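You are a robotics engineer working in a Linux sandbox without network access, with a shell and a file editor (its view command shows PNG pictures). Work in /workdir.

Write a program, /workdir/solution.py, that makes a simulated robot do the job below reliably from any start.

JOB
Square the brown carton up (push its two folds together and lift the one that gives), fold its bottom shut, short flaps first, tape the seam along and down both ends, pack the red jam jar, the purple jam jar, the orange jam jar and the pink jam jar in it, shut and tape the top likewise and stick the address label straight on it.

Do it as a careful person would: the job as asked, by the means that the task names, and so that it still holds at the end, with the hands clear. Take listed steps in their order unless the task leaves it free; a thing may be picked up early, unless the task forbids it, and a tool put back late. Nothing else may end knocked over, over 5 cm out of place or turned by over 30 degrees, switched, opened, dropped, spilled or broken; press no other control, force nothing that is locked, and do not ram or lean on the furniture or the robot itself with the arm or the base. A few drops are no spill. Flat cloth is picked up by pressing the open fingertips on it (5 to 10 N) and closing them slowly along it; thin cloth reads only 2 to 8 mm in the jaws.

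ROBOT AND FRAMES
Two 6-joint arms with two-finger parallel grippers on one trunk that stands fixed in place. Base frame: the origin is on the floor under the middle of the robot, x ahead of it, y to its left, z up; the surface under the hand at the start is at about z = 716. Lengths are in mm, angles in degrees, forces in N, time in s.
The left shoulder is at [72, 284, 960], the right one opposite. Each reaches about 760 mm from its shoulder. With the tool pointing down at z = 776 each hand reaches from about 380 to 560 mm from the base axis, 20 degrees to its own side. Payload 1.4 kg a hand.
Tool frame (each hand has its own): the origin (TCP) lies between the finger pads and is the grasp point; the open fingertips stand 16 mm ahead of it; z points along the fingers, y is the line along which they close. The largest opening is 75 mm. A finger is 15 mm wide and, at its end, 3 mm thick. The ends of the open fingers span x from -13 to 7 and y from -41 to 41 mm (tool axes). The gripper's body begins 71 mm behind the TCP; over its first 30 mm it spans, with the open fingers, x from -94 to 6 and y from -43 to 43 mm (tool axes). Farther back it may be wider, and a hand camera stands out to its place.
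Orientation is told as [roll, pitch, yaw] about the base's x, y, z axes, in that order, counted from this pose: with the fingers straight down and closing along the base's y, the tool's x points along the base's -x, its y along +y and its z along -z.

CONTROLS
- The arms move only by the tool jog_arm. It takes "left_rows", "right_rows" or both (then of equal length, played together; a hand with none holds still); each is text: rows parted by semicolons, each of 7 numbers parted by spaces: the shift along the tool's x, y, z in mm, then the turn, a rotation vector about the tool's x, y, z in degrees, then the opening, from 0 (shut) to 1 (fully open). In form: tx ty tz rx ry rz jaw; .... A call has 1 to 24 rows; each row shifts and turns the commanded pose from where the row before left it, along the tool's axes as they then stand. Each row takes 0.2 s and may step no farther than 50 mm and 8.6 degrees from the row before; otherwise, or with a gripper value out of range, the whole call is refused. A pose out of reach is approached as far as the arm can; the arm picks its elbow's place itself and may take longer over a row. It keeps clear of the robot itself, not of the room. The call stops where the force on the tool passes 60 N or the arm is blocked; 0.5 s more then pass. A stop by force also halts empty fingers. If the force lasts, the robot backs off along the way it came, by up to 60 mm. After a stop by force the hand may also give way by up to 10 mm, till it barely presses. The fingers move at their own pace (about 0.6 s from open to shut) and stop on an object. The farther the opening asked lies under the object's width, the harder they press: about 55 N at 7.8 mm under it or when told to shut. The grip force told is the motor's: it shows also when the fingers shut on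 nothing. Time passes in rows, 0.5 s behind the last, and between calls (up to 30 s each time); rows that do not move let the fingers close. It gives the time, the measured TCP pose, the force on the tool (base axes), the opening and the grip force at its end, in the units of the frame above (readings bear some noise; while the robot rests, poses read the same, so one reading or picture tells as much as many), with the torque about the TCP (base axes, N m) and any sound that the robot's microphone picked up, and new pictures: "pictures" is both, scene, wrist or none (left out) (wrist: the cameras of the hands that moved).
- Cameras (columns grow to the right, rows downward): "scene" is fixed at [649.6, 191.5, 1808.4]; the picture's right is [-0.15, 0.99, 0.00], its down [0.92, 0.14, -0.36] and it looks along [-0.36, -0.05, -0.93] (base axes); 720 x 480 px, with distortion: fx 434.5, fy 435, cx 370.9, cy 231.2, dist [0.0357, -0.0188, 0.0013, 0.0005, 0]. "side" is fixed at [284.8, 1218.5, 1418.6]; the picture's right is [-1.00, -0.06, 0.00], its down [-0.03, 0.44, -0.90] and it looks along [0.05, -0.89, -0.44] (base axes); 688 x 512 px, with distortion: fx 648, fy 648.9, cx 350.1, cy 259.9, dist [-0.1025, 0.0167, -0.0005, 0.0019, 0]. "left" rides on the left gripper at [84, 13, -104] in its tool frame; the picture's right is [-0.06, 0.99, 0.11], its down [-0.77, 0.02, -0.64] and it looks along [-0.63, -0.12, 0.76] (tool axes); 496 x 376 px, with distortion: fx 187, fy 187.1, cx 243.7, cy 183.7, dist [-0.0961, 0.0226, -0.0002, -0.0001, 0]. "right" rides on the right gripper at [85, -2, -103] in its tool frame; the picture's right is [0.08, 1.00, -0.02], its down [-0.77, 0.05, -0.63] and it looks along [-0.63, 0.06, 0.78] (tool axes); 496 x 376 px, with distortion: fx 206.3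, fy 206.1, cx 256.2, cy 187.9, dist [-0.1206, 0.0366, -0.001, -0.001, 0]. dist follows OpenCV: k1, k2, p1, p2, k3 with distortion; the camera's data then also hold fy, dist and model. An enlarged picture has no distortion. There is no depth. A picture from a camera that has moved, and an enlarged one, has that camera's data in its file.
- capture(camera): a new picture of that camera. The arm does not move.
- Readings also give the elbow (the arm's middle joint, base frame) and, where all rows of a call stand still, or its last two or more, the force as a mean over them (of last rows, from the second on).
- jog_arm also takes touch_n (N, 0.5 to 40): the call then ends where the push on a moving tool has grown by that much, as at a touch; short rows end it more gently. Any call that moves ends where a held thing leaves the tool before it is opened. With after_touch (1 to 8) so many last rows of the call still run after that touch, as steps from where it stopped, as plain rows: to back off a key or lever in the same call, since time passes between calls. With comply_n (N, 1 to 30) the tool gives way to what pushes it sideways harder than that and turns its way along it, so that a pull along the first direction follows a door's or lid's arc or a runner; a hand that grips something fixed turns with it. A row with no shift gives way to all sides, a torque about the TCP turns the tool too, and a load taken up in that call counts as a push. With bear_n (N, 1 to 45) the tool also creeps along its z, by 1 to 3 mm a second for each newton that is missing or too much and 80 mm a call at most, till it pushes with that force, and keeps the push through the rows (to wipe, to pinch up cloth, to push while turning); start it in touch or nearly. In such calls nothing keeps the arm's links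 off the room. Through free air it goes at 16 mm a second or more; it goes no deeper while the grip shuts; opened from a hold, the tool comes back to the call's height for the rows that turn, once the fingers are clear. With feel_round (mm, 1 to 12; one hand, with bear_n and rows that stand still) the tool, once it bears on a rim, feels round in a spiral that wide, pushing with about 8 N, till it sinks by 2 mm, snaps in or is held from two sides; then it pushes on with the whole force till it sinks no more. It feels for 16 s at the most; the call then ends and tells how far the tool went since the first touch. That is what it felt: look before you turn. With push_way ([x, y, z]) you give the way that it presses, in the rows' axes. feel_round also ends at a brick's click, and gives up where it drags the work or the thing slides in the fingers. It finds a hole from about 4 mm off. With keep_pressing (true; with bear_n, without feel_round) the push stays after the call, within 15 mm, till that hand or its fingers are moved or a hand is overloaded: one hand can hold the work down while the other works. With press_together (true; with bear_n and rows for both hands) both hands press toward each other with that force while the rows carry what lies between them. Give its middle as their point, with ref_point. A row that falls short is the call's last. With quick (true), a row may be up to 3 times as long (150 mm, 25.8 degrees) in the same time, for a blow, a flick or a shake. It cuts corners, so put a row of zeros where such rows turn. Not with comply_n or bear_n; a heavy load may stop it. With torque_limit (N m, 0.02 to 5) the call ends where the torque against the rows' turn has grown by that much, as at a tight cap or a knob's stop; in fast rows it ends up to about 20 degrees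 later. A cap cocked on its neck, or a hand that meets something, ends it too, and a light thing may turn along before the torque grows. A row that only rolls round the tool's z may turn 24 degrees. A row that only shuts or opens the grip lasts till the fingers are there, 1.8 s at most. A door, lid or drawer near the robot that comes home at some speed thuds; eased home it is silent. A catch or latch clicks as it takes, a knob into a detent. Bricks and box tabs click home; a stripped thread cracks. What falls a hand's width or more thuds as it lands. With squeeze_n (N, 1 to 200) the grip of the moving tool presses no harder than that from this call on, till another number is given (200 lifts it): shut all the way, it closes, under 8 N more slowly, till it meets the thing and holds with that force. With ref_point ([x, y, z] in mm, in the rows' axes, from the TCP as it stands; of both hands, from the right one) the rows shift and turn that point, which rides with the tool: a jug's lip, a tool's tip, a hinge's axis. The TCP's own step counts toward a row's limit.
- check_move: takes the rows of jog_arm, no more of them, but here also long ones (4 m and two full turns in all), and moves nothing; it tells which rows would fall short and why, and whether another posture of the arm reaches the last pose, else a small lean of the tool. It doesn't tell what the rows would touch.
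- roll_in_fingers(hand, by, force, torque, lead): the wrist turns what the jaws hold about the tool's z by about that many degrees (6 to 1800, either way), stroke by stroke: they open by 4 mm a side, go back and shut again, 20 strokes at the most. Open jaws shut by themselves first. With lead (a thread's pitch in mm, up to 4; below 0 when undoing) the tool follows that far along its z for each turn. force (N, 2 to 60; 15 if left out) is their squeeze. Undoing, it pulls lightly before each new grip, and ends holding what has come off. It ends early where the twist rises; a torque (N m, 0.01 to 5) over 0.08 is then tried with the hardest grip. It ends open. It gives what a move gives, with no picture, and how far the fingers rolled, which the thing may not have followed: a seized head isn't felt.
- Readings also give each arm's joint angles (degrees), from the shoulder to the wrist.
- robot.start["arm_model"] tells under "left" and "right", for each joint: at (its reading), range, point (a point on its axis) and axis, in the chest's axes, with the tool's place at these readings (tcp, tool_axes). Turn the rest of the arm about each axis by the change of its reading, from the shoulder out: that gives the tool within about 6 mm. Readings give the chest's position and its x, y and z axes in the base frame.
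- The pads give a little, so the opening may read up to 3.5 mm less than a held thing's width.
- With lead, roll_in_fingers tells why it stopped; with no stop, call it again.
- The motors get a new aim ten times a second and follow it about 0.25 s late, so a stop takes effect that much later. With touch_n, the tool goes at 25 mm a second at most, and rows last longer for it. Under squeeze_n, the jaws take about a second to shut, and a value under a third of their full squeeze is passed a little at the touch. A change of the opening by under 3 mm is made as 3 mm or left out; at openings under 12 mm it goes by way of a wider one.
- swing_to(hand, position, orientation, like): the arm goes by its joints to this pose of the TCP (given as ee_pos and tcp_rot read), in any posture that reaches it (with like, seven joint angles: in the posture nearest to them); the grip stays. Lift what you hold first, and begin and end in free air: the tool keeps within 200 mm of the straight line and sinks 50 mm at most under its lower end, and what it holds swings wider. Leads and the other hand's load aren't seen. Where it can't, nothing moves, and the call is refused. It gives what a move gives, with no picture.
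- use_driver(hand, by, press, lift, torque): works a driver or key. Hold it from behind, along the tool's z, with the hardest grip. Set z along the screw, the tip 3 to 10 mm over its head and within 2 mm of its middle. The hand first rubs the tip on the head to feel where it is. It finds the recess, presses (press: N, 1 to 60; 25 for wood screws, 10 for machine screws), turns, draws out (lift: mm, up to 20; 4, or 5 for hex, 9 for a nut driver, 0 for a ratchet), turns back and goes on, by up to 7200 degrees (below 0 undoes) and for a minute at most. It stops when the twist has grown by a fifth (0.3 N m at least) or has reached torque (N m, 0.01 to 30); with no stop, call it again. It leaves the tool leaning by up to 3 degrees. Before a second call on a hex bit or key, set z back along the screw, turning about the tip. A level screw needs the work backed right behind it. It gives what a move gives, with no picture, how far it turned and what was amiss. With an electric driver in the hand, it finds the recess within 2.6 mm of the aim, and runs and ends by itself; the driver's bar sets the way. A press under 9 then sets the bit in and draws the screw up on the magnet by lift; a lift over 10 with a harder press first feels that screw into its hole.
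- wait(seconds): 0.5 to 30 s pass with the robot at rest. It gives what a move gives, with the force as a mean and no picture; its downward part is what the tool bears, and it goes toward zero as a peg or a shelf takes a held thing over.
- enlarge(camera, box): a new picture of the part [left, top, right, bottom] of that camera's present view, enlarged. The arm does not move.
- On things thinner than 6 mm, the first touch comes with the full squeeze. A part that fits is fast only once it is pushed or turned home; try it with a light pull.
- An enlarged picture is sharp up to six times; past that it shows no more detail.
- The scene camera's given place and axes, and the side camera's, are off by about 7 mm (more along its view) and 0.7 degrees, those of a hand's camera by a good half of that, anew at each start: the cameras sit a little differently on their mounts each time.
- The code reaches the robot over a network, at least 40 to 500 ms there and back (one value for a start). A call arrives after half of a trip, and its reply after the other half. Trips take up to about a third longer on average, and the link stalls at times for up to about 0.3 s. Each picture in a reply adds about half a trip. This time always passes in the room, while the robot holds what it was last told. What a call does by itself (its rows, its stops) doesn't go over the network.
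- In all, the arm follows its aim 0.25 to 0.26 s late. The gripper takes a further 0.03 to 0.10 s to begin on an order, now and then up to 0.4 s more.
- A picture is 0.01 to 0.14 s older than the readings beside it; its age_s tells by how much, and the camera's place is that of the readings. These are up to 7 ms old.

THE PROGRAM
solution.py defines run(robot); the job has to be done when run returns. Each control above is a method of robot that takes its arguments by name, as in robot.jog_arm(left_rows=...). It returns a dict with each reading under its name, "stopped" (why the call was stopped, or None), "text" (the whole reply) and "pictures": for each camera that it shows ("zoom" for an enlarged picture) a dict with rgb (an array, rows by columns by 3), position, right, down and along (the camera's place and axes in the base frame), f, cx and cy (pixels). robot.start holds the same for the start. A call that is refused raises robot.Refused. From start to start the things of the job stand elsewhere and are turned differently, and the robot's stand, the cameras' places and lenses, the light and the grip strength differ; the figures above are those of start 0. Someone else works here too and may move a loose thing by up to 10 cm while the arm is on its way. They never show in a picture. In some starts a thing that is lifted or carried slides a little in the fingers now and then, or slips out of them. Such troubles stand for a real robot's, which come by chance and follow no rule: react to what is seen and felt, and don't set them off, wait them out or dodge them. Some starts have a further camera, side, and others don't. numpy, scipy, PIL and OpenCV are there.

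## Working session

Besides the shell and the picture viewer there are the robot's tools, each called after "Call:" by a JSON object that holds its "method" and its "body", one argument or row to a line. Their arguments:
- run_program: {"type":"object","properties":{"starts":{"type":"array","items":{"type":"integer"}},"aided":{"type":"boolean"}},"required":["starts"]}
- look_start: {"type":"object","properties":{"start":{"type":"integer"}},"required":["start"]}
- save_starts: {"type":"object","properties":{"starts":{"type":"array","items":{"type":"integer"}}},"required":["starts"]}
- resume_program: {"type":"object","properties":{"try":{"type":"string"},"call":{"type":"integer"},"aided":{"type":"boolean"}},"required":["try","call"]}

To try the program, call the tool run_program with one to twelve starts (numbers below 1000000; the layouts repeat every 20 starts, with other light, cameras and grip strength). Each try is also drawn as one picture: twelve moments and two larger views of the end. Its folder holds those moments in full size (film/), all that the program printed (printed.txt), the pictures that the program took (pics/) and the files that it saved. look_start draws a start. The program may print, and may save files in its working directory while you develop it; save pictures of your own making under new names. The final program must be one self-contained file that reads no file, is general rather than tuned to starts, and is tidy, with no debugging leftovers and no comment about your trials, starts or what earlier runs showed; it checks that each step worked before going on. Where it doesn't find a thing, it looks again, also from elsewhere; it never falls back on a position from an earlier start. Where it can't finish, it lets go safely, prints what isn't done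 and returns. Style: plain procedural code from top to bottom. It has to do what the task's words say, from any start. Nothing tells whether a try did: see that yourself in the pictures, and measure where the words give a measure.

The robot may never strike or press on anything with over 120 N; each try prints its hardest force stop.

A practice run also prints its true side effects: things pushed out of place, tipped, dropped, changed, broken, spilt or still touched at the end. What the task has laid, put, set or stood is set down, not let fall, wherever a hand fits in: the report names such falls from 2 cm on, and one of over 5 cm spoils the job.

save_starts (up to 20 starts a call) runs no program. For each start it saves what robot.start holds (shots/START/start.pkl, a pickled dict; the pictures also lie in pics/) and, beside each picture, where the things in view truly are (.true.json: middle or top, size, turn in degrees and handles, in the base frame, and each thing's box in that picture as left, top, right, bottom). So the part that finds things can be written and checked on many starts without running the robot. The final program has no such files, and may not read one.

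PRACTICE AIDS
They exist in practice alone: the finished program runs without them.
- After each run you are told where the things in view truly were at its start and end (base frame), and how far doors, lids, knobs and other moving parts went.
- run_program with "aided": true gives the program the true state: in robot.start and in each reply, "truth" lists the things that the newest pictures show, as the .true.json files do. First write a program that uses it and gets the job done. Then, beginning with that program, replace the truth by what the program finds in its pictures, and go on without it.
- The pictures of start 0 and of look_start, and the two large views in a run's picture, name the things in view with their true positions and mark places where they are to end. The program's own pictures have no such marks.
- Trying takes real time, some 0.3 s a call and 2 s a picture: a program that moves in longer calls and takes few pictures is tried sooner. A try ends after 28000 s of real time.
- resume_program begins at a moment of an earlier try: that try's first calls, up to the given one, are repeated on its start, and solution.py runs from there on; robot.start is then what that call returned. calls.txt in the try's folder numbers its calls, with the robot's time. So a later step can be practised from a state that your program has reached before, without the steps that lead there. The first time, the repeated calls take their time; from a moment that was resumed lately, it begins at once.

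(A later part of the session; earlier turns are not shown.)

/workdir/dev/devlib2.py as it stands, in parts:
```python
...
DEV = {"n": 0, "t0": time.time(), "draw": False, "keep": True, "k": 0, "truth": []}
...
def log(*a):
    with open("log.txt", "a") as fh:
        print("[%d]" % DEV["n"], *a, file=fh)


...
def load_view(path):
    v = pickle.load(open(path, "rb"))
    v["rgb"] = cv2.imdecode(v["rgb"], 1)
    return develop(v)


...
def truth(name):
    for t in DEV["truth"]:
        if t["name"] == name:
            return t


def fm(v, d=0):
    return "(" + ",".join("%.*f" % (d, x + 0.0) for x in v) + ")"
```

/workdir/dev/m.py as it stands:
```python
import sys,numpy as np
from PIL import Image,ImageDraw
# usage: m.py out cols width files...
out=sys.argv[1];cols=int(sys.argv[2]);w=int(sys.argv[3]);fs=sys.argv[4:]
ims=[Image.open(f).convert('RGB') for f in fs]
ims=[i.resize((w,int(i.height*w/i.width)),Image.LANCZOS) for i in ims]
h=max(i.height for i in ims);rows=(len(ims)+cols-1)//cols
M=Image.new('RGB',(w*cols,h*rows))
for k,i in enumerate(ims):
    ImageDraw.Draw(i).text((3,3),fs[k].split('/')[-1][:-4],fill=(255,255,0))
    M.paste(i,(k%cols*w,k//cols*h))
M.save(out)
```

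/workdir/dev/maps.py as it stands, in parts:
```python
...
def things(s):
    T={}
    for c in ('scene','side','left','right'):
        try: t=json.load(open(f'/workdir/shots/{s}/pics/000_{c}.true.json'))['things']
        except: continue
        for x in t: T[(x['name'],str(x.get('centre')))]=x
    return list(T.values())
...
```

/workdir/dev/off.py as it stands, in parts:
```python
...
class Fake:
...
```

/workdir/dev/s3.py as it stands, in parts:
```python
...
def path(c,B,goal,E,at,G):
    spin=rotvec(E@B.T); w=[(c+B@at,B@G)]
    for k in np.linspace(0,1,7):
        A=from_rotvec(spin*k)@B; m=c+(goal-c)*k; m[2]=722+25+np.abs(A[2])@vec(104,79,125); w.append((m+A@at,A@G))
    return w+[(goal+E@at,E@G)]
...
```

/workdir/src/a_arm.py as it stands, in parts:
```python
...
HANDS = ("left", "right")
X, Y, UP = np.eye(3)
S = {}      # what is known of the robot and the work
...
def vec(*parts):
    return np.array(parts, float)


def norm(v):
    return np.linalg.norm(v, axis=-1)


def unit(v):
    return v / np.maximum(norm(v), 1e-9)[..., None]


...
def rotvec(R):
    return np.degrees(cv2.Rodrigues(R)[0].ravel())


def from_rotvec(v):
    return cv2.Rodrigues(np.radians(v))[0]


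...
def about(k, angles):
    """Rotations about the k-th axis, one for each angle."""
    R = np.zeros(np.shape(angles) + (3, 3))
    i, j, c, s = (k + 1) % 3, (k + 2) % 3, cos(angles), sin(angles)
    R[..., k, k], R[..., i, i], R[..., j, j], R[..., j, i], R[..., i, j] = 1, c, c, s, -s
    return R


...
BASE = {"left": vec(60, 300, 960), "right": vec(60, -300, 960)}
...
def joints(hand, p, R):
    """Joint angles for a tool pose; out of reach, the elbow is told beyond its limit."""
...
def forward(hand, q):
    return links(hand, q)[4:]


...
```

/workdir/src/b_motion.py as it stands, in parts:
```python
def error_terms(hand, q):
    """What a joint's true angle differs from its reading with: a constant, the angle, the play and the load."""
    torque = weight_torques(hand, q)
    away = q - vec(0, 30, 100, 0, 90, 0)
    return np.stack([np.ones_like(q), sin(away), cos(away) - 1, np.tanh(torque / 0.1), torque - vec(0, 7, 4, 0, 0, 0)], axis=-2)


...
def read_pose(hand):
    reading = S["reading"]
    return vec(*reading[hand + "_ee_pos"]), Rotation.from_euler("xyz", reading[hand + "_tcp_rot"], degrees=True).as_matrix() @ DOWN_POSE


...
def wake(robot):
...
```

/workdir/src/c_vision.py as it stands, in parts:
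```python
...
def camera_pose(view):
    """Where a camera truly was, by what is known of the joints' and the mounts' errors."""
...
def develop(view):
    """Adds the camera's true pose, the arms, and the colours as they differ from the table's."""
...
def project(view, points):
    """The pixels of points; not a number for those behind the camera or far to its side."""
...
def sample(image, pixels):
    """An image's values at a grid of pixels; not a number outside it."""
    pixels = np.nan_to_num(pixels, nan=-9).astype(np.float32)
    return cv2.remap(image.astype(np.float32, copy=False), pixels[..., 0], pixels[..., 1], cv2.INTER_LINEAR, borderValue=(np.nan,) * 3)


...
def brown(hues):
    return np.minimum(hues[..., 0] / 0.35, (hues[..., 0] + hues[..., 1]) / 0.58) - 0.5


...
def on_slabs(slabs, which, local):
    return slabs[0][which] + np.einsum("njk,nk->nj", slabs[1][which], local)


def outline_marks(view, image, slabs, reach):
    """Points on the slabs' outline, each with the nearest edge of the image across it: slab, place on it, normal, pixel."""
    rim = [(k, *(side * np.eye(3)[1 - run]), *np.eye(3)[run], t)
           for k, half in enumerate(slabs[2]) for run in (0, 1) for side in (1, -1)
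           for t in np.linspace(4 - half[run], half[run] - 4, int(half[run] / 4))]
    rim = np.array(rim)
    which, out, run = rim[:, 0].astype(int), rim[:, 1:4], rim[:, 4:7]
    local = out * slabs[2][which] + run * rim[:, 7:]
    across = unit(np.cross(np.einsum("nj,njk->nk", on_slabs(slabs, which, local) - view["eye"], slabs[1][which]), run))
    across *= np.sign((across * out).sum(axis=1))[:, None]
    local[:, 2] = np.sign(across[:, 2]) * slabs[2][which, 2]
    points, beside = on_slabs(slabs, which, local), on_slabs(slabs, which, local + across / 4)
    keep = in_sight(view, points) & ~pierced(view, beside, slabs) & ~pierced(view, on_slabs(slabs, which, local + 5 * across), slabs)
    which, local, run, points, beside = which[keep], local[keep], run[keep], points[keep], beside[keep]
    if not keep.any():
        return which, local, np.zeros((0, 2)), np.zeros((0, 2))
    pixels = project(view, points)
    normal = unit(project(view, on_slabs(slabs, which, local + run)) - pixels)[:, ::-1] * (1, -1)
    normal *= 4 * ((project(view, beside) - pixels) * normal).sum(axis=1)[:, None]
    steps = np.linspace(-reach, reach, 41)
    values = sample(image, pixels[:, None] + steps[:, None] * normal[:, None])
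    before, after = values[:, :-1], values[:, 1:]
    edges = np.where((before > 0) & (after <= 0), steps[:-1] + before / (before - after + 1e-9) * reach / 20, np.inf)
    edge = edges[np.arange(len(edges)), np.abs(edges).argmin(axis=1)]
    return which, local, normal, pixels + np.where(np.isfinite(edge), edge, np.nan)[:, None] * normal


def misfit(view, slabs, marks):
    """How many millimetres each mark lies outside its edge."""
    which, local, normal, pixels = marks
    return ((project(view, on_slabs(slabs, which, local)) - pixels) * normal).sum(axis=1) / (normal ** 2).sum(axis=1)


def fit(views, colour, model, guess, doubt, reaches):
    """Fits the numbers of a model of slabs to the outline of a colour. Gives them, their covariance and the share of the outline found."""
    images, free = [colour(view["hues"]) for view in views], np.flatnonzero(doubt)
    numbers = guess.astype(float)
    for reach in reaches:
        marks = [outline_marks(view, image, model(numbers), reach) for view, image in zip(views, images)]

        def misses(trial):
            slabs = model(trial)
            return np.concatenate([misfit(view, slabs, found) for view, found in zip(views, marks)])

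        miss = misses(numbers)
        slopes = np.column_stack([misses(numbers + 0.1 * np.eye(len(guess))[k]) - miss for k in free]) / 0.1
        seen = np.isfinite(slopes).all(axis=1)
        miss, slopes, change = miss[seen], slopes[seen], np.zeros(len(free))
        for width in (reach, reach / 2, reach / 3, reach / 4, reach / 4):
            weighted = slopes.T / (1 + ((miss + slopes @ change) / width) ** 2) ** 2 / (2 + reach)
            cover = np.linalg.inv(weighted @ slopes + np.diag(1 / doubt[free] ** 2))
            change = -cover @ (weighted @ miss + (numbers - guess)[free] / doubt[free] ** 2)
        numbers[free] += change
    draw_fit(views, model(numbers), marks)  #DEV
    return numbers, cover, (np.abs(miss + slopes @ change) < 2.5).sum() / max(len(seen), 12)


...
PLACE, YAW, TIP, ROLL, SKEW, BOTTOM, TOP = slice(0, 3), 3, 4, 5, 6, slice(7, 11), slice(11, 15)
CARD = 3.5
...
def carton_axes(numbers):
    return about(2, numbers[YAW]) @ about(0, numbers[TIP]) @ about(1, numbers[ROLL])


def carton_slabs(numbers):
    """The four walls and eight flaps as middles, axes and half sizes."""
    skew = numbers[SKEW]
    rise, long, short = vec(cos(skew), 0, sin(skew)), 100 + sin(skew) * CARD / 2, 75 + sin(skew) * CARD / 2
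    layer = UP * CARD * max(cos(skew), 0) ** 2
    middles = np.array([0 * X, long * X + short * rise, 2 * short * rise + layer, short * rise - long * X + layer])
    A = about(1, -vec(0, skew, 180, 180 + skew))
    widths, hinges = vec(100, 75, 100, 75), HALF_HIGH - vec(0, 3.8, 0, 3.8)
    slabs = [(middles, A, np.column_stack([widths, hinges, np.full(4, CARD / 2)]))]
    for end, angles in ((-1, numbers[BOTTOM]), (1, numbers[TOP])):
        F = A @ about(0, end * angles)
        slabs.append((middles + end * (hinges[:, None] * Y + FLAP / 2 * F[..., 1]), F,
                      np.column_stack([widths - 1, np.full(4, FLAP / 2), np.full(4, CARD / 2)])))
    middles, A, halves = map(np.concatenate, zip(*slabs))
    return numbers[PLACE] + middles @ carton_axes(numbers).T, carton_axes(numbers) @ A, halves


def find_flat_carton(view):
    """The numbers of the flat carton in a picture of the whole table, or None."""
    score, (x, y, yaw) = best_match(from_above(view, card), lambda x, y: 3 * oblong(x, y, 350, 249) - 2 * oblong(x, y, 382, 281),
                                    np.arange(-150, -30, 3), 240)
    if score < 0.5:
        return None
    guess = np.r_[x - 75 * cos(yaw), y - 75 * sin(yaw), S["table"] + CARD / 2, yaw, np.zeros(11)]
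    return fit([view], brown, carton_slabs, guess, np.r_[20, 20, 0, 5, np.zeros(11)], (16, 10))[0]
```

```bash
cd /workdir && sed -i 's/S\["table"\] + CARD \/ 2, yaw, np.zeros(11)\]/S["table"] + CARD \/ 2, yaw, 0, 0, 2, np.zeros(8)]/' src/c_vision.py && cat >> src/d_survey.py <<'E'


def sighting(view):
    """The flat carton's pose in a camera's own axes, with the weights that its six numbers deserve, or None."""
    doubt = np.r_[30, 30, 30, 5, 5, 5, np.zeros(9)]
    numbers, cover, share = fit([develop(view)], brown, carton_slabs, S["carton"], doubt, (60, 30, 15, 8, 4, 4))
    log("sight", view["n"], view["camera"], fm((numbers - S["carton"])[:6], 1), fm(np.sqrt(np.diag(cover)), 1), "%.2f" % share)  #DEV
    if share < 0.6:
        return None
    A, arm = carton_axes(numbers), np.radians(numbers[PLACE] - view["eye"])
    spin, wobble = np.eye(6), np.eye(6)
    spin[3:, 3:], wobble[:3, 3:] = A[:, [2, 0, 1]], np.cross(arm, np.eye(3))
    cover = 2 * spin @ cover @ spin.T + wobble * vec(0.7, 0.7, 0.7, 0.15, 0.15, 0.15) ** 2 @ wobble.T * (view["camera"] in HANDS)
    return view, (numbers[PLACE] - view["eye"]) @ view["axes"], view["axes"].T @ A, np.linalg.inv(np.linalg.cholesky(cover))


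ERROR_SIZES = np.array([[2.0] * 6, [0.8] * 6, [0.8] * 6, [0, 0, 0, 0.3, 0.3, 0.3], [0, 0.15, 0.15, 0.3, 0.3, 0.3]])


def calibrate(views):
    """Finds the joints' and the cameras' errors that make all pictures agree on the flat carton. Gives how many agree."""
    sightings = [found for found in map(sighting, views) if found]
    sizes = np.r_[ERROR_SIZES.ravel(), ERROR_SIZES.ravel(), [2.5] * 3, [0.25] * 3, [2.5] * 3, [0.25] * 3, 5, 5, 12, [0.45] * 3]

    def misses(x):
        S["errors"] = dict(zip(HANDS, x[:60].reshape(2, 5, 6)))
        S["mount"] = dict(zip((*HANDS, "scene"), x[60:78].reshape(3, 6)))
        S["carton"][:4] = x[78:]
        parts = []
        for view, place, A, weights in sightings:
            eye, C = camera_pose(view)
            parts.append(weights @ np.r_[eye + C @ place - x[78:81], rotvec(C @ A @ about(2, -x[81]))])
        return np.concatenate(parts + [x[:78] / sizes])

    start = np.concatenate([part.ravel() for part in (*S["errors"].values(), *S["mount"].values(), S["carton"][:4])])
    left_over = misses(least_squares(misses, start, loss="soft_l1", f_scale=2.0, ftol=1e-4, x_scale=np.r_[sizes, 5, 5, 5, 1]).x)
    S["table"] = S["carton"][2] - CARD / 2
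    log("calib", fm(S["carton"][:4], 1), fm(norm(left_over[:-78].reshape(-1, 6)), 1), "prior %.0f" % (left_over[-78:] ** 2).sum())  #DEV
    return [view for (view, *_), miss in zip(sightings, norm(left_over.reshape(-1, 6))) if miss < 8]
E
cat > dev/t2.py <<'E'
exec(open('/workdir/dev/off.py').read())
for s in map(int,sys.argv[1:]):
    wake(Fake(s)); t=time.time()
    V=[load_view(f) for f in sorted(glob.glob(f'/workdir/runs/058_start{s}/views/*'))]
    S['carton']=find_flat_carton(V[0]); DEV['draw']=True
    W=[V[1]]+V[6:]
    for k in range(2): good=calibrate(W)
    T={t['name']:t for v in V for t in v['truth']}
    sl=carton_slabs(S['carton']); names=['brown carton']+['brown carton %s wall'%w for w in('right','back','left')]+['brown carton %s %s flap'%(w,e) for e in('bottom','top') for w in('front','right','back','left')]
    d=np.array([m-T[n]['centre'] for n,m in zip(names,sl[0]) if n in T])
    print(s,len(good),'/',len(W),'err',d.mean(0),d.std(0),'%.0fs'%(time.time()-t),*S['mount'].values())
    print(np.hstack(list(S['errors'].values())))
    pickle.dump({k:S[k] for k in('errors','mount','table','carton')},open(f'/workdir/out/cal{s}.pkl','wb'))
E
python3 dev/t2.py 8; tail -31 /tmp/w/log.txt; python3 dev/m.py out/a.png 6 320 $(ls /tmp/w/my/*.jpg | head -24)
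```

```text
[0] sight 3 scene (-1.0,0.2,1.4,-0.4,-0.3,-1.5) (1.4,0.6,4.9,0.4,1.1,1.0) 0.94
[0] sight 10 left (16.4,-17.9,41.8,3.3,-3.9,-4.4) (0.6,1.7,0.9,0.2,0.5,0.2) 0.99
[0] sight 11 right (-13.4,-61.5,-14.9,2.8,-1.2,-4.4) (1.3,1.1,2.4,0.7,0.9,1.2) 0.97
[0] sight 13 left (5.7,-37.4,46.8,1.5,-1.0,-4.9) (2.4,3.4,5.8,1.0,1.5,1.3) 0.99
[0] sight 14 right (10.6,-3.0,29.5,0.3,2.1,1.0) (1.6,3.4,1.6,0.3,0.3,0.2) 0.95
[0] sight 16 left (-19.4,-5.1,-7.8,2.5,-5.9,-1.8) (0.8,0.8,1.6,0.3,0.4,0.6) 0.92
[0] sight 17 right (-19.9,-17.4,0.5,2.9,-0.7,-1.9) (0.5,0.9,0.9,0.2,0.6,0.3) 0.97
[0] sight 19 left (-40.2,-17.3,-8.3,-1.5,-5.9,-1.0) (1.6,1.1,1.5,0.7,0.4,0.5) 0.97
[0] sight 20 right (-28.4,-16.4,-2.8,3.0,-1.0,-2.2) (0.4,0.9,1.6,0.2,0.7,0.4) 0.91
[0] sight 22 left (52.8,-44.6,11.6,-1.4,3.5,7.7) (19.8,1.5,14.4,1.0,4.6,3.3) 0.13
[0] sight 23 right (-20.8,-31.6,4.8,2.8,-0.7,-2.0) (0.6,1.4,1.7,0.2,0.5,0.3) 0.92
[0] sight 25 left (-15.4,-3.0,-12.5,2.7,-3.6,-1.2) (2.5,1.0,2.0,0.4,0.3,0.3) 0.95
[0] sight 26 right (-39.2,-3.3,23.1,2.3,-0.6,1.6) (0.6,2.8,2.0,0.3,0.7,0.4) 0.95
[0] sight 28 left (-49.0,-22.4,8.8,0.6,-6.2,-3.6) (2.2,0.8,3.4,0.7,0.6,0.9) 0.98
[0] sight 29 right (-12.3,-21.5,-12.9,2.3,-2.3,-3.0) (0.7,0.8,1.0,0.2,0.3,0.3) 0.91
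[0] sight 31 left (-24.0,-16.1,1.3,2.7,-3.0,-2.4) (0.5,0.9,1.6,0.3,0.6,0.4) 0.96
[0] sight 32 right (-22.1,-1.3,-20.8,3.4,-5.3,2.9) (2.1,2.1,3.1,0.4,0.9,0.4) 0.84
[0] sight 34 left (-11.6,-14.8,-11.3,-1.3,-2.4,-2.8) (1.3,1.1,1.9,0.6,0.6,0.5) 0.89
[0] sight 35 right (-18.5,-33.3,-10.8,1.3,-1.6,-2.6) (0.5,1.4,0.8,0.2,0.4,0.2) 1.00
[0] sight 37 left (-32.8,-32.8,-25.1,-2.8,-1.6,-3.7) (1.3,1.1,3.7,0.4,0.6,0.9) 0.92
[0] sight 38 right (-9.2,-3.5,13.4,0.6,-0.9,2.2) (0.7,1.0,0.9,0.2,0.3,0.3) 0.91
[0] sight 40 left (-8.4,35.7,6.7,1.7,6.4,-8.7) (1.3,7.2,3.5,0.6,1.9,1.4) 0.40
[0] sight 41 right (-5.7,9.9,20.0,0.8,1.2,1.1) (0.8,1.3,1.7,0.2,0.5,0.4) 0.92
[0] sight 43 left (-24.2,-20.8,-6.9,-0.7,-5.0,-2.8) (0.6,1.8,1.2,0.3,0.6,0.2) 0.89
[0] sight 44 right (-27.9,-1.6,12.3,2.1,-0.4,1.1) (0.5,0.7,1.3,0.2,0.9,1.1) 0.80
[0] sight 46 left (-27.8,-50.1,26.8,-0.5,-2.1,-2.3) (1.4,4.1,4.4,0.9,1.0,2.3) 0.89
[0] sight 47 right (-23.1,-14.5,-21.6,2.2,-2.9,-2.6) (1.0,1.0,1.7,0.6,0.7,0.5) 0.95
[0] sight 49 left (2.2,-36.9,15.4,3.9,-3.9,0.4) (29.9,10.9,23.6,3.1,3.8,2.6) 0.22
[0] sight 50 right (-24.6,3.0,13.3,1.7,-0.2,1.5) (0.5,1.0,1.2,0.3,0.5,0.4) 0.94Traceback (most recent call last):
  File "/workdir/dev/t2.py", line 7, in <module>
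    for k in range(2): good=calibrate(W)
                            ~~~~~~~~~^^^
  File "/workdir/src/d_survey.py", line 60, in calibrate
    left_over = misses(least_squares(misses, start, loss="soft_l1", f_scale=2.0, ftol=1e-4, x_scale=np.r_[sizes, 5, 5, 5, 1]).x)
                       ~~~~~~~~~~~~~^^^^^^^^^^^^^^^^^^^^^^^^^^^^^^^^^^^^^^^^^^^^^^^^^^^^^^^^^^^^^^^^^^^^^^^^^^^^^^^^^^^^^^^^^
    return func(*args, **kwargs)
    x_scale = check_x_scale(x_scale, x0, method)
    raise ValueError("`x_scale` must be 'jac' or array_like with "
                     "positive numbers.")
ValueError: `x_scale` must be 'jac' or array_like with positive numbers.
```

View /workdir/out/a.png

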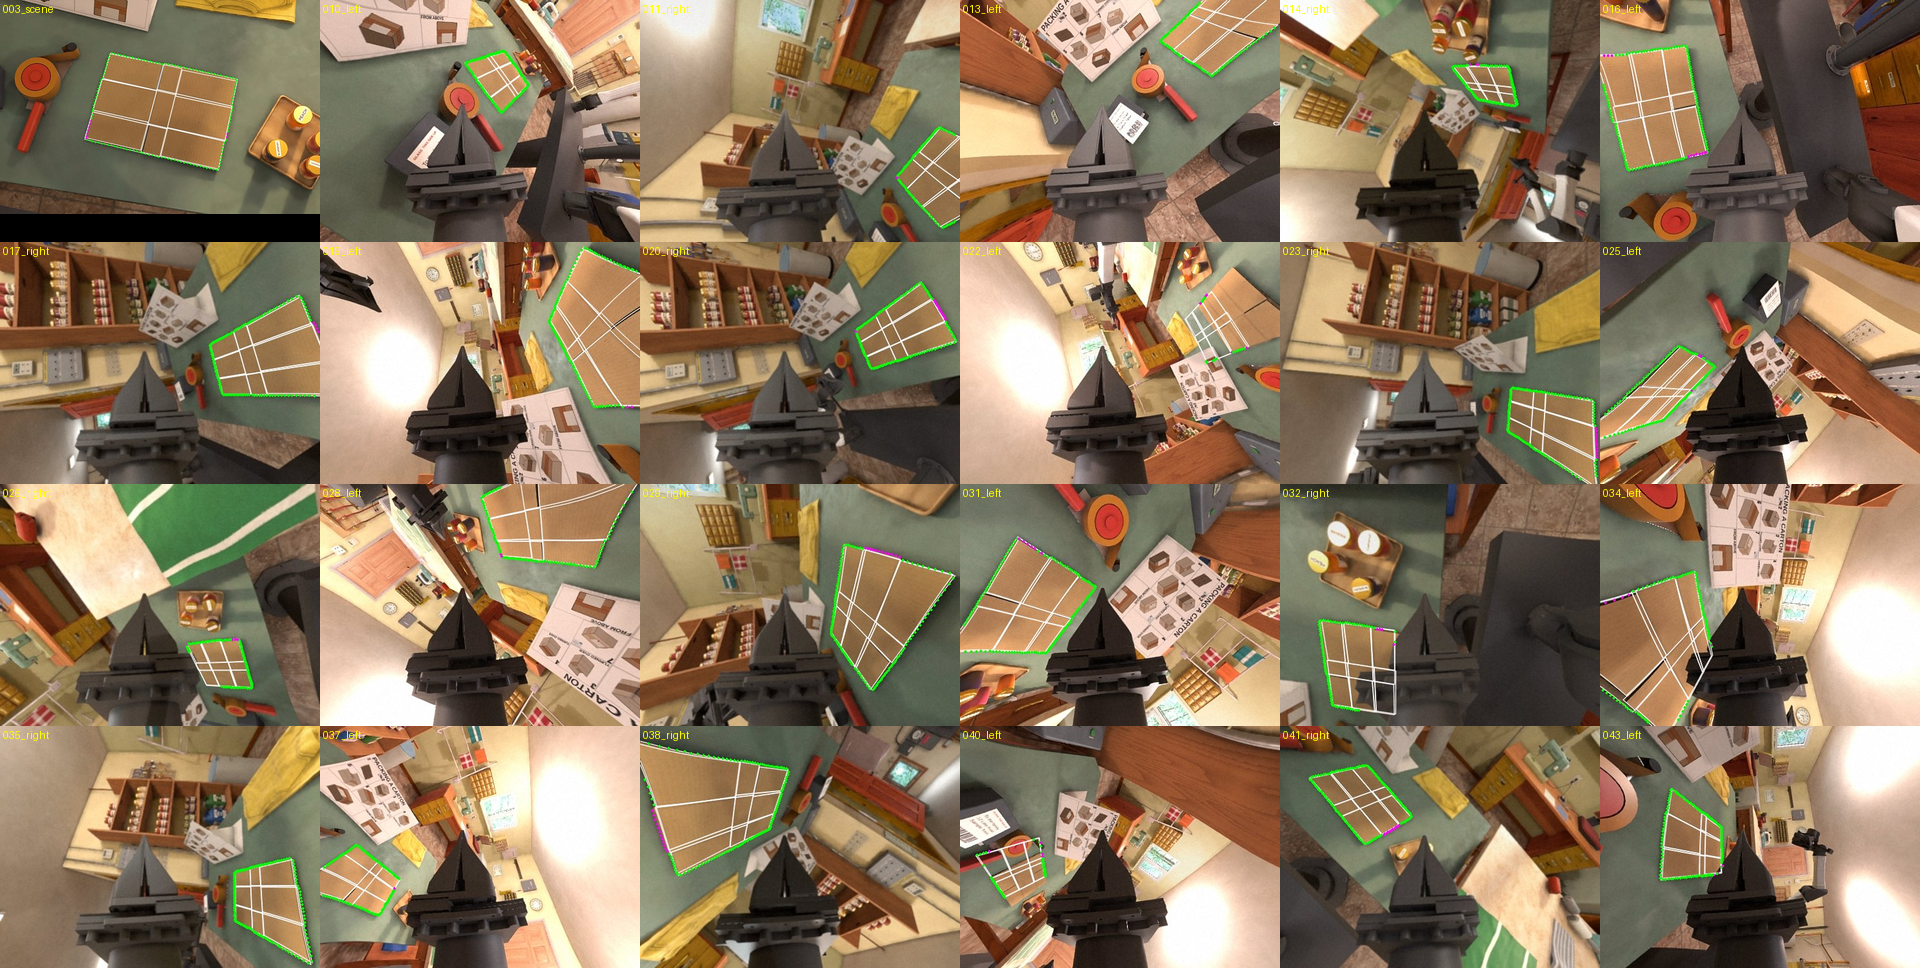

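```bash
cd /workdir && sed -i 's/\[0, 0, 0, 0.3, 0.3, 0.3\], \[0, 0.15, 0.15, 0.3, 0.3, 0.3\]/[0.3] * 6, [0.15] * 3 + [0.3] * 3/' src/d_survey.py && python3 dev/t2.py 8; grep calib /tmp/w/log.txt; python3 - <<'E'
import sys; sys.path.insert(0,'dev')
from maps import *
for t in things(0):
    if t['name'].startswith('brown'): print(t['name'],t.get('size'))
E
python3 - <<'E'
exec(open('/workdir/dev/off.py').read())
wake(Fake(8)); 
ims=[]
for n in ('003_scene','029_right','038_right'):
    v=load_view(f'/workdir/runs/058_start8/views/{n}.pkl'); S.update(pickle.load(open('/workdir/out/cal8.pkl','rb'))); develop(v)
    uv=project(v,S['carton'][:3]-Y*75); im=cv2.warpAffine(v['rgb'],np.array([[2.2,0,320-2.2*uv[0]],[0,2.2,300-2.2*uv[1]]]),(640,600),flags=cv2.INTER_CUBIC)
    sl=carton_slabs(S['carton']); m=outline_marks(v,brown(v['hues']),sl,6)
    for p in project(v,on_slabs(sl,*m[:2])): cv2.circle(im,tuple(((p-uv)*2.2+(320,300)).round().astype(int)),1,(0,255,255),-1)
    ims.append(im)
Image.fromarray(np.hstack(ims)).save('/workdir/out/a.png')
E
```

```text
8 29 / 29 err [11.2 -0.7 -7.5] [0.5 0.3 0.3] 19s [ 3.8  1.8  2.3 -0.3  0.4  0.2] [ 8.1  2.  -3.6  0.   0.2  0.1] [ 4.1  0.3 -2.3 -0.1  0.5  0.1]
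[[-1.3  1.1 -0.9 -2.8 -2.6  3.2  0.5  0.7 -0.  -2.8  2.6  2.3]
 [-0.4  0.2  0.1  0.3  0.  -0.1 -0.5 -0.4 -0.5 -0.3 -0.1  0. ]
 [-1.4  0.2 -0.1  0.6 -0.7  0.2 -0.7 -0.1  0.4  0.  -0.4 -0.4]
 [-0.   0.  -0.   0.1  0.1  0.3 -0.   0.  -0.   0.   0.   0.1]
 [ 0.  -0.  -0.1  0.3 -0.1  0.   0.   0.  -0.   0.1 -0.2  0. ]]
[0] calib (502.7,53.7,722.3,-92.4) (1.5,1.6,3.8,0.9,1.8,2.9,1.5,1.0,1.9,3.7,3.9,2.2,2.1,2.3,1.3,5.1,2.4,3.3,3.6,1.3,2.4,0.7,1.6,2.1,2.3,1.3) prior 43
[0] calib (501.5,55.3,720.9,-92.3) (1.4,1.9,3.5,1.5,1.6,3.3,1.7,1.3,1.9,3.5,4.1,4.5,2.5,2.0,1.7,1.8,1.6,2.8,3.3,3.9,1.3,2.9,2.1,1.0,1.5,1.6,2.4,2.0,1.4) prior 49
brown carton [200.0, 96.0, 4.0]
brown carton inside [188.0, 138.0]
brown carton back bottom flap None
brown carton back wall None
brown carton right bottom flap None
brown carton right wall None
brown carton front bottom flap None
brown carton left bottom flap None
brown carton left wall None
brown carton back top flap None
brown carton right top flap None
```

View /workdir/out/a.png

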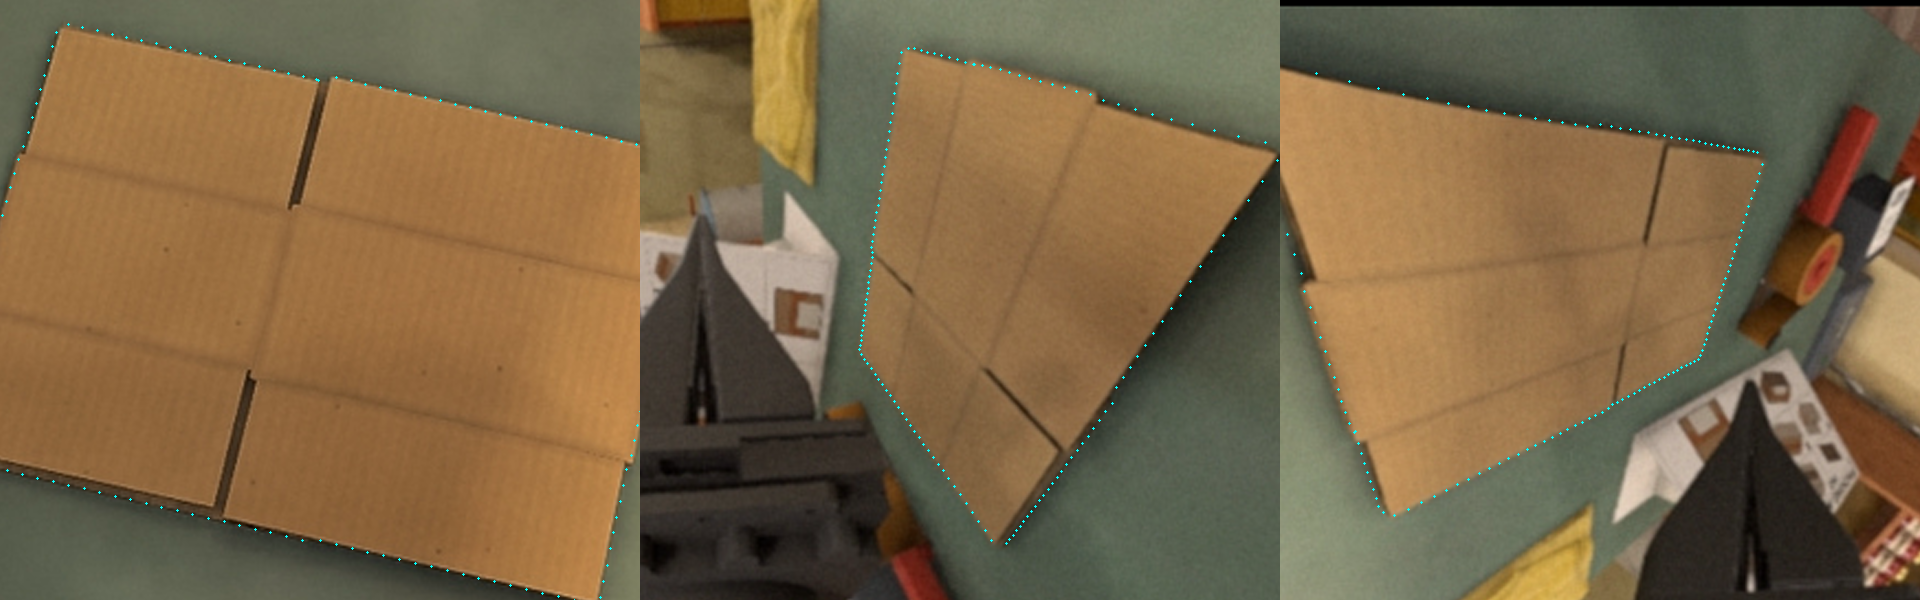

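```bash
cd /workdir && cat > dev/t3.py <<'E'
exec(open('/workdir/dev/off.py').read())
# orthophoto of the top layer from scene zooms, edge positions in carton coordinates
for s in (0,1,2,3,4,8):
    wake(Fake(s))
    V=[load_view(f) for f in sorted(glob.glob(f'/workdir/runs/058_start{s}/views/*'))[:2]]
    T={t['name']:t for v in V for t in v['truth']}
    S['table']=T['brown carton inside']['top'][2]-78.5
    c=find_flat_carton(V[0]); v=V[1]
    c=fit([v],brown,carton_slabs,c,np.r_[20,20,0,5,np.zeros(11)],(8,4))[0]
    def prof(us,vs,axis):
        U,W=np.meshgrid(us,vs,indexing='ij'); Z=np.interp(U,[-100,50],[6,11.2])
        P=c[:3]+np.stack([U,W,Z],-1)@carton_axes(c).T
        return sample(v['rgb'][...,0],project(v,P)).mean(axis)
    def edge(t,p,sg):
        g=np.maximum(-sg*np.diff(p),0)**4; return ((t[1:]+t[:-1])/2*g).sum()/g.sum()
    o=[]
    t=np.arange(-8,8,.25)
    for vs in (np.arange(-40,40),np.arange(55,115),np.arange(-115,-55)):
        o+=[edge(t-100,prof(t-100,vs,1),-1),edge(t+250,prof(t+250,vs,1),1)]
    o+=[edge(t+50,prof(t+50,vs,1),1),edge(t+50,prof(t+50,vs,1),-1)]
    for us in (np.arange(-90,40),np.arange(60,240)):
        o+=[edge(t-122,prof(us,t-122,0),-1),edge(t+122,prof(us,t+122,0),1)]
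    o=np.array(o); o[:8]-=(o[0]+o[1])/2-75; o[8:]-=o[8:].mean(); print(s,o)
E
python3 dev/t3.py
```

```text
0 [-102.2  252.2  -97.8  249.   -98.9  248.3   47.    52.5 -121.9  123.2 -126.2  125. ]
1 [ -99.5  249.5  -96.3  245.4  -95.9  245.7   47.    52.8 -119.9  119.3 -123.1  123.8]
2 [-100.7  250.7  -97.2  247.1  -97.4  246.9   46.3   52.4 -120.7  120.6 -124.3  124.4]
3 [-100.7  250.7  -96.8  247.2  -96.9  247.    47.1   52.9 -120.6  121.  -124.5  124.1]
4 [ -99.4  249.4  -95.9  246.1  -96.   245.3   46.7   52.5 -119.8  120.5 -123.9  123.3]
8 [ -99.6  249.6  -96.8  245.   -95.4  246.2   47.9   53.8 -120.1  119.3 -122.9  123.8]
```

```bash
cd /workdir && python3 - <<'E'
s=open('src/c_vision.py').read()
s=s.replace("np.column_stack([widths - 1,","np.column_stack([widths - 3,")
old=s[s.index('    return which, local, normal, pixels + np.where'):s.index('def misfit')]
new='''    pixels += np.where(np.isfinite(edge), edge, np.nan)[:, None] * normal
    steps = np.linspace(-4, 4, 17)
    for _ in range(2):
        hues = sample(view["hues"], pixels[:, None] + steps[:, None] * unit(normal)[:, None])
        fall = np.maximum(-np.diff(np.clip(colour(hues) + 0.5, 0, 1.3) * np.exp(hues[..., 2])), 1e-4) ** 3
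        pixels += (fall @ (steps[1:] - 0.25) / fall.sum(axis=1))[:, None] * unit(normal)
    return which, local, normal, pixels


'''
s=s.replace(old,new).replace("def outline_marks(view, image, slabs","def outline_marks(view, colour, slabs").replace("values = sample(image, pixels[:, None] + steps[:, None] * normal[:, None])","values = colour(sample(view[\"hues\"], pixels[:, None] + steps[:, None] * normal[:, None]))")
s=s.replace('''    images, free = [colour(view["hues"]) for view in views], np.flatnonzero(doubt)
    numbers = guess.astype(float)
''','''    numbers, free = guess.astype(float), np.flatnonzero(doubt)
''').replace("[outline_marks(view, image, model(numbers), reach) for view, image in zip(views, images)]","[outline_marks(view, colour, model(numbers), reach) for view in views]")
s=s.replace('''def find_flat_carton''','''def upper_face(numbers):
    """The upper face of the flat carton, as slabs without thickness."""
    middles, A, halves = (part[[2, 3, 6, 7, 10, 11]] for part in carton_slabs(numbers))
    return middles + UP * CARD / 2, A, halves * (1, 1, 0.01)


def find_flat_carton''').replace("fit([view], brown, carton_slabs, guess, np.r_[20","fit([view], brown, upper_face, guess, np.r_[20")
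open('src/c_vision.py','w').write(s)
s=open('src/d_survey.py').read()
s=s.replace("brown, carton_slabs, S","brown, upper_face, S")
s=s.replace("5, 5, 12, [0.45] * 3]","5, 5, 12, [0.45] * 3, 0.015]").replace('S["carton"][:4] = x[78:]','S["carton"][:4] = x[79:]').replace("C @ place - x[78:81], rotvec(C @ A @ about(2, -x[81]))","C @ place * (1 + x[78]) - x[79:82], rotvec(C @ A @ about(2, -x[82]))").replace("x[:78] / sizes","x[:79] / sizes").replace('*S["mount"].values(), S["carton"]','*S["mount"].values(), vec(0), S["carton"]')
s=s.replace("left_over[:-78]","left_over[:-79]").replace("(left_over[-78:] ** 2).sum())","(left_over[-79:] ** 2).sum(), 'scale%% %.2f' % (1.5 * left_over[-1]))").replace("norm(left_over.reshape(-1, 6))","norm(left_over[:-79].reshape(-1, 6))")
open('src/d_survey.py','w').write(s)
E
python3 dev/t2.py 8 0 1 2 3 4; grep calib /tmp/w/log.txt | sed -n '2~2p'
```

```text
8 29 / 29 err [10.3  2.2 -9.5] [0.6 0.4 0.3] 17s [ 3.3  2.3  2.7 -0.2  0.4  0.2] [ 7.2  1.3 -4.3 -0.1  0.3  0.1] [  2.4   0.6 -14.1  -0.1   0.5  -0.2]
[[-1.   0.3 -0.2 -2.7 -2.5  3.   0.9  0.4 -0.5 -2.2  3.1  2.4]
 [-0.3  0.   0.2  0.2  0.1 -0.1 -0.1 -0.   0.1 -0.1  0.2 -0.1]
 [-1.   0.1  0.2  0.5 -0.5  0.  -0.4 -0.   0.3 -0.  -0.1 -0.1]
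 [ 0.   0.  -0.   0.1  0.2  0.2  0.   0.  -0.   0.   0.1 -0.1]
 [ 0.   0.  -0.1  0.4 -0.   0.   0.   0.  -0.1  0.1 -0.  -0. ]]
0 29 / 29 err [-14.8   4.9  -1.6] [0.9 1.  0.3] 18s [-0.3  3.3  1.8 -0.2  0.3  0.3] [ 1.8  1.7 -0.5 -0.1 -0.1 -0.1] [ 0.5 -2.2  8.3  0.4  0.  -0.3]
[[ 1.1 -0.1  0.8  2.8  0.8  0.9  1.1 -0.3  0.7  1.7  0.6  0.1]
 [-0.2  0.  -0.1 -0.1 -0.1  0.  -0.3 -0.1 -0.1  0.   0.1  0.1]
 [ 0.5  0.1  0.2 -0.1 -0.2  0.3  0.2 -0.  -0.2  0.3  0.3 -0.2]
 [ 0.  -0.   0.   0.3  0.1  0.1 -0.  -0.   0.   0.   0.2  0.2]
 [ 0.   0.   0.   0.2 -0.1  0.   0.   0.   0.   0.4  0.1  0. ]]
1 29 / 29 err [-10.7   2.   -2.2] [0.9 0.8 0.3] 16s [ 3.7 -1.1  3.  -0.1  0.5  0.2] [-0.8  2.3  3.2 -0.2 -0.4 -0.2] [-1.6 -1.  -6.7  0.1 -0.4 -0.6]
[[ 0.9  0.2  0.4  2.3  0.8 -1.6  0.7 -0.8  1.1  0.9  0.8  1.8]
 [ 0.1  0.2 -0.1 -0.1  0.  -0.2  0.1 -0.  -0.1 -0.1 -0.1 -0.1]
 [ 1.1 -0.  -0.2 -0.   0.1  0.3 -0.  -0.1 -0.   0.   0.1 -0. ]
 [-0.   0.   0.   0.2 -0.1  0.  -0.  -0.   0.   0.2  0.1  0.1]
 [-0.   0.1  0.   0.3 -0.1  0.  -0.   0.   0.   0.2  0.   0. ]]
2 29 / 29 err [ 1.1  3.2 -5.1] [0.9 0.7 0.3] 17s [ 0.  -1.2 -0.1 -0.3 -0.1 -0.1] [0.6 5.4 1.8 0.  0.2 0.1] [ 0.2  0.2  0.3 -0.  -0.  -0.3]
[[ 0.2  0.   0.3 -0.8 -0.4  0.6  0.2 -0.9  1.3 -2.7 -1.6 -0.5]
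 [-0.1 -0.2 -0.  -0.1  0.1 -0.1  0.1  0.  -0.3 -0.3 -0.1 -0.1]
 [ 0.1  0.2 -0.1  0.1 -0.1 -0.  -0.1 -0.1 -0.   0.3  0.2  0.3]
 [ 0.   0.   0.   0.3  0.1 -0.   0.  -0.   0.  -0.1  0.2 -0. ]
 [ 0.   0.1 -0.   0.1  0.  -0.   0.   0.   0.  -0.   0.  -0. ]]
3 28 / 29 err [-9.7  1.8  2.2] [0.4 0.4 0.3] 15s [ 0.6  2.9  6.5  0.1 -0.1 -0.1] [ 5.2  2.2  1.6 -0.  -0.  -0.1] [-0.3  2.5 -6.9 -0.4  0.2 -0.3]
[[ 0.8 -0.7  1.   1.1  2.4  0.6  0.7  0.   0.2  1.   0.6  1.8]
 [-0.1 -0.3 -0.5 -0.4 -0.1 -0.1 -0.1 -0.  -0.1  0.1  0.   0.2]
 [ 0.1 -0.2  0.  -0.1 -0.2  0.3  0.   0.2  0.  -0.1  0.4 -0.1]
 [-0.  -0.   0.   0.3  0.1  0.  -0.   0.   0.  -0.   0.1  0.1]
 [ 0.   0.   0.1  0.   0.   0.  -0.   0.  -0.   0.1 -0.   0. ]]
4 29 / 29 err [-3.2  3.5 -1. ] [1.7 1.6 0.3] 17s [-1.4  2.6  2.9 -0.  -0.1 -0.1] [ 2.5  0.3 -0.9 -0.2  0.1  0.1] [ -2.9   4.5 -12.9  -0.7  -0.4  -0.6]
[[ 2.4 -0.3  1.2  1.2  3.1 -2.1  1.5 -0.  -0.1 -0.5  1.9  2.8]
 [-0.1 -0.  -0.3 -0.2  0.1 -0.  -0.2  0.   0.1 -0.1  0.1 -0.1]
 [ 0.4  0.1  0.3 -0.   0.   0.3 -0.   0.2  0.2  0.1  0.3  0.2]
 [ 0.  -0.   0.   0.3  0.1  0.1  0.  -0.  -0.   0.2  0.3  0.1]
 [ 0.   0.   0.   0.4 -0.   0.  -0.   0.1 -0.   0.1 -0.   0. ]]
[0] calib (499.8,58.2,718.9,-91.7) (0.5,1.3,2.4,1.2,2.4,1.9,1.2,1.8,1.4,2.7,1.4,3.1,2.2,1.8,2.1,1.9,1.1,2.4,3.2,2.7,2.5,2.3,3.4,1.2,1.5,2.1,1.7,2.3,1.7) prior 44 scale% 1.57
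[0] calib (353.5,48.7,716.3,-120.3) (0.6,1.8,3.0,1.6,1.6,1.4,1.0,2.1,0.6,1.9,2.1,1.8,0.9,2.1,1.2,1.2,1.6,2.2,1.1,1.4,1.0,0.4,1.3,1.7,1.5,0.8,1.9,2.0,0.8) prior 20 scale% 0.88
[0] calib (459.8,-76.9,723.2,-96.2) (0.9,1.0,1.1,0.5,0.9,1.4,0.8,1.1,1.4,3.0,0.8,1.5,0.8,1.8,3.0,2.1,0.8,2.1,0.8,1.7,1.5,1.9,0.9,2.3,1.1,1.5,1.1,1.5,0.9) prior 27 scale% 0.26
[0] calib (499.9,116.0,715.3,-115.0) (0.4,1.6,1.7,2.6,1.7,1.2,1.1,1.5,1.6,1.9,1.3,2.1,1.2,1.5,1.3,2.1,1.4,1.5,0.4,2.8,1.4,2.2,2.0,1.8,1.6,1.9,2.5,2.3,2.7) prior 15 scale% 0.73
[0] calib (331.9,14.8,730.5,-113.3) (1.5,1.0,1.1,1.4,1.2,1.2,2.1,1.1,1.3,1.0,1.6,1.5,0.7,1.2,1.1,1.1,2.0,1.1,1.8,1.6,3.0,0.6,1.6,1.5,0.4,2.7,1.1,0.9) prior 24 scale% 0.58
[0] calib (316.6,49.0,729.4,-88.3) (1.3,1.7,2.6,1.0,1.1,1.3,1.7,1.5,2.0,1.9,1.3,1.3,2.1,0.6,1.5,1.7,1.8,1.7,1.8,1.3,2.3,1.6,2.0,1.8,1.6,1.2,1.5,1.4,1.0) prior 28 scale% 0.50
```

```bash
cd /workdir && cat > dev/fit3.py <<'E'
exec(open('/workdir/dev/off.py').read())
np.set_printoptions(precision=2)
wake(Fake(8)); D=[]
for l in open('/workdir/runs/023_start8/truth.jsonl'):
    d=json.loads(l); t=[t for t in d['truth'] if t['name']=='red tape gun']
    if not t: continue
    S['reading']=d['r']; D.append((joints('left',*read_pose('left')),t[0]['centre'],t[0]['handles'][0],t[0]['tilt']))
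Q,C,H,TL=map(np.array,zip(*D)); F=error_terms('left',Q); print(Q.min(0),Q.max(0))
def go(terms,shift,tilt=0):
    def res(x):
        p,R=forward('left',Q+(x[15:].reshape(-1,6)*F[:,terms]).sum(1)); A=from_rotvec(x[12:15]*tilt); p=(p-BASE['left'])@A.T+BASE['left']+x[9:12]*shift; R=A@R
        return np.r_[(p+R@x[:3]-C).ravel(),(p+R@x[3:6]-H).ravel(),np.degrees(np.arccos((R@unit(x[6:9]))[:,2]))-TL,x[9:12]*.01,x[12:]*.15,norm(x[6:9])-1]
    r=least_squares(res,np.r_[42,-15,5,-50,0,-14,.17,0,-1,np.zeros(6+6*len(terms))])
    print(terms,'rms %.2f'%np.sqrt((r.fun[:7*len(D)]**2).mean()),r.x[9:15]); print(r.x[15:].reshape(-1,6))
go([0],1);go([0,3],1);go([0,4],1);go([0,3,4],1);go([0,1,2,3,4],1);go([0,3,4],1,1)
E
python3 dev/fit3.py
```

```text
[ -37.16  -57.48   90.55  -79.01   63.99 -108.42] [ 44.85  48.39 158.73  43.51 164.82  77.87]
[0] rms 0.75 [-12.81  -2.15  -1.18  -0.     0.     0.  ]
[[-0.74 -0.41 -0.03 -2.27 -2.17  0.  ]]
[0, 3] rms 0.72 [-12.85  -2.07  -1.     0.     0.    -0.  ]
[[-0.73 -0.16 -0.04 -1.05 -1.99 -0.  ]
 [ 0.   -0.26 -0.04 -1.05  0.21 -1.5 ]]
[0, 4] rms 0.66 [-13.26  -2.07  -0.42  -0.    -0.    -0.  ]
[[-0.69 -0.36 -0.03 -3.52 -1.99 -0.  ]
 [ 0.    0.01  0.01  1.21  1.04 -8.8 ]]
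[0, 3, 4] rms 0.65 [-13.25  -2.1   -0.48  -0.    -0.    -0.  ]
[[-0.69 -0.33 -0.02 -1.76 -1.98  0.  ]
 [ 0.   -0.04 -0.02 -1.76  0.23 -1.14]
 [-0.    0.01  0.02  1.21 -0.07 -0.72]]
[0, 1, 2, 3, 4] rms 0.61 [-13.43  -1.81  -0.42   0.    -0.     0.  ]
[[-0.7  -0.27  0.01 -1.85 -1.78 -0.  ]
 [-0.05 -0.6   0.12  0.1  -0.49 -0.09]
 [-0.69 -0.43 -0.17 -0.54 -0.36  0.05]
 [ 0.   -0.36  0.01 -1.86  0.11 -1.3 ]
 [-0.    0.15 -0.01  1.24  0.17 -0.47]]
[0, 3, 4] rms 0.49 [-11.46  -2.46  -1.14  -0.11  -1.24  -0.34]
[[-0.34  0.56  0.17 -1.54 -1.92 -0.  ]
 [-0.   -0.07  0.17 -1.54  0.19  0.04]
 [-0.    0.05  0.    0.75  0.86 -0.36]]
```

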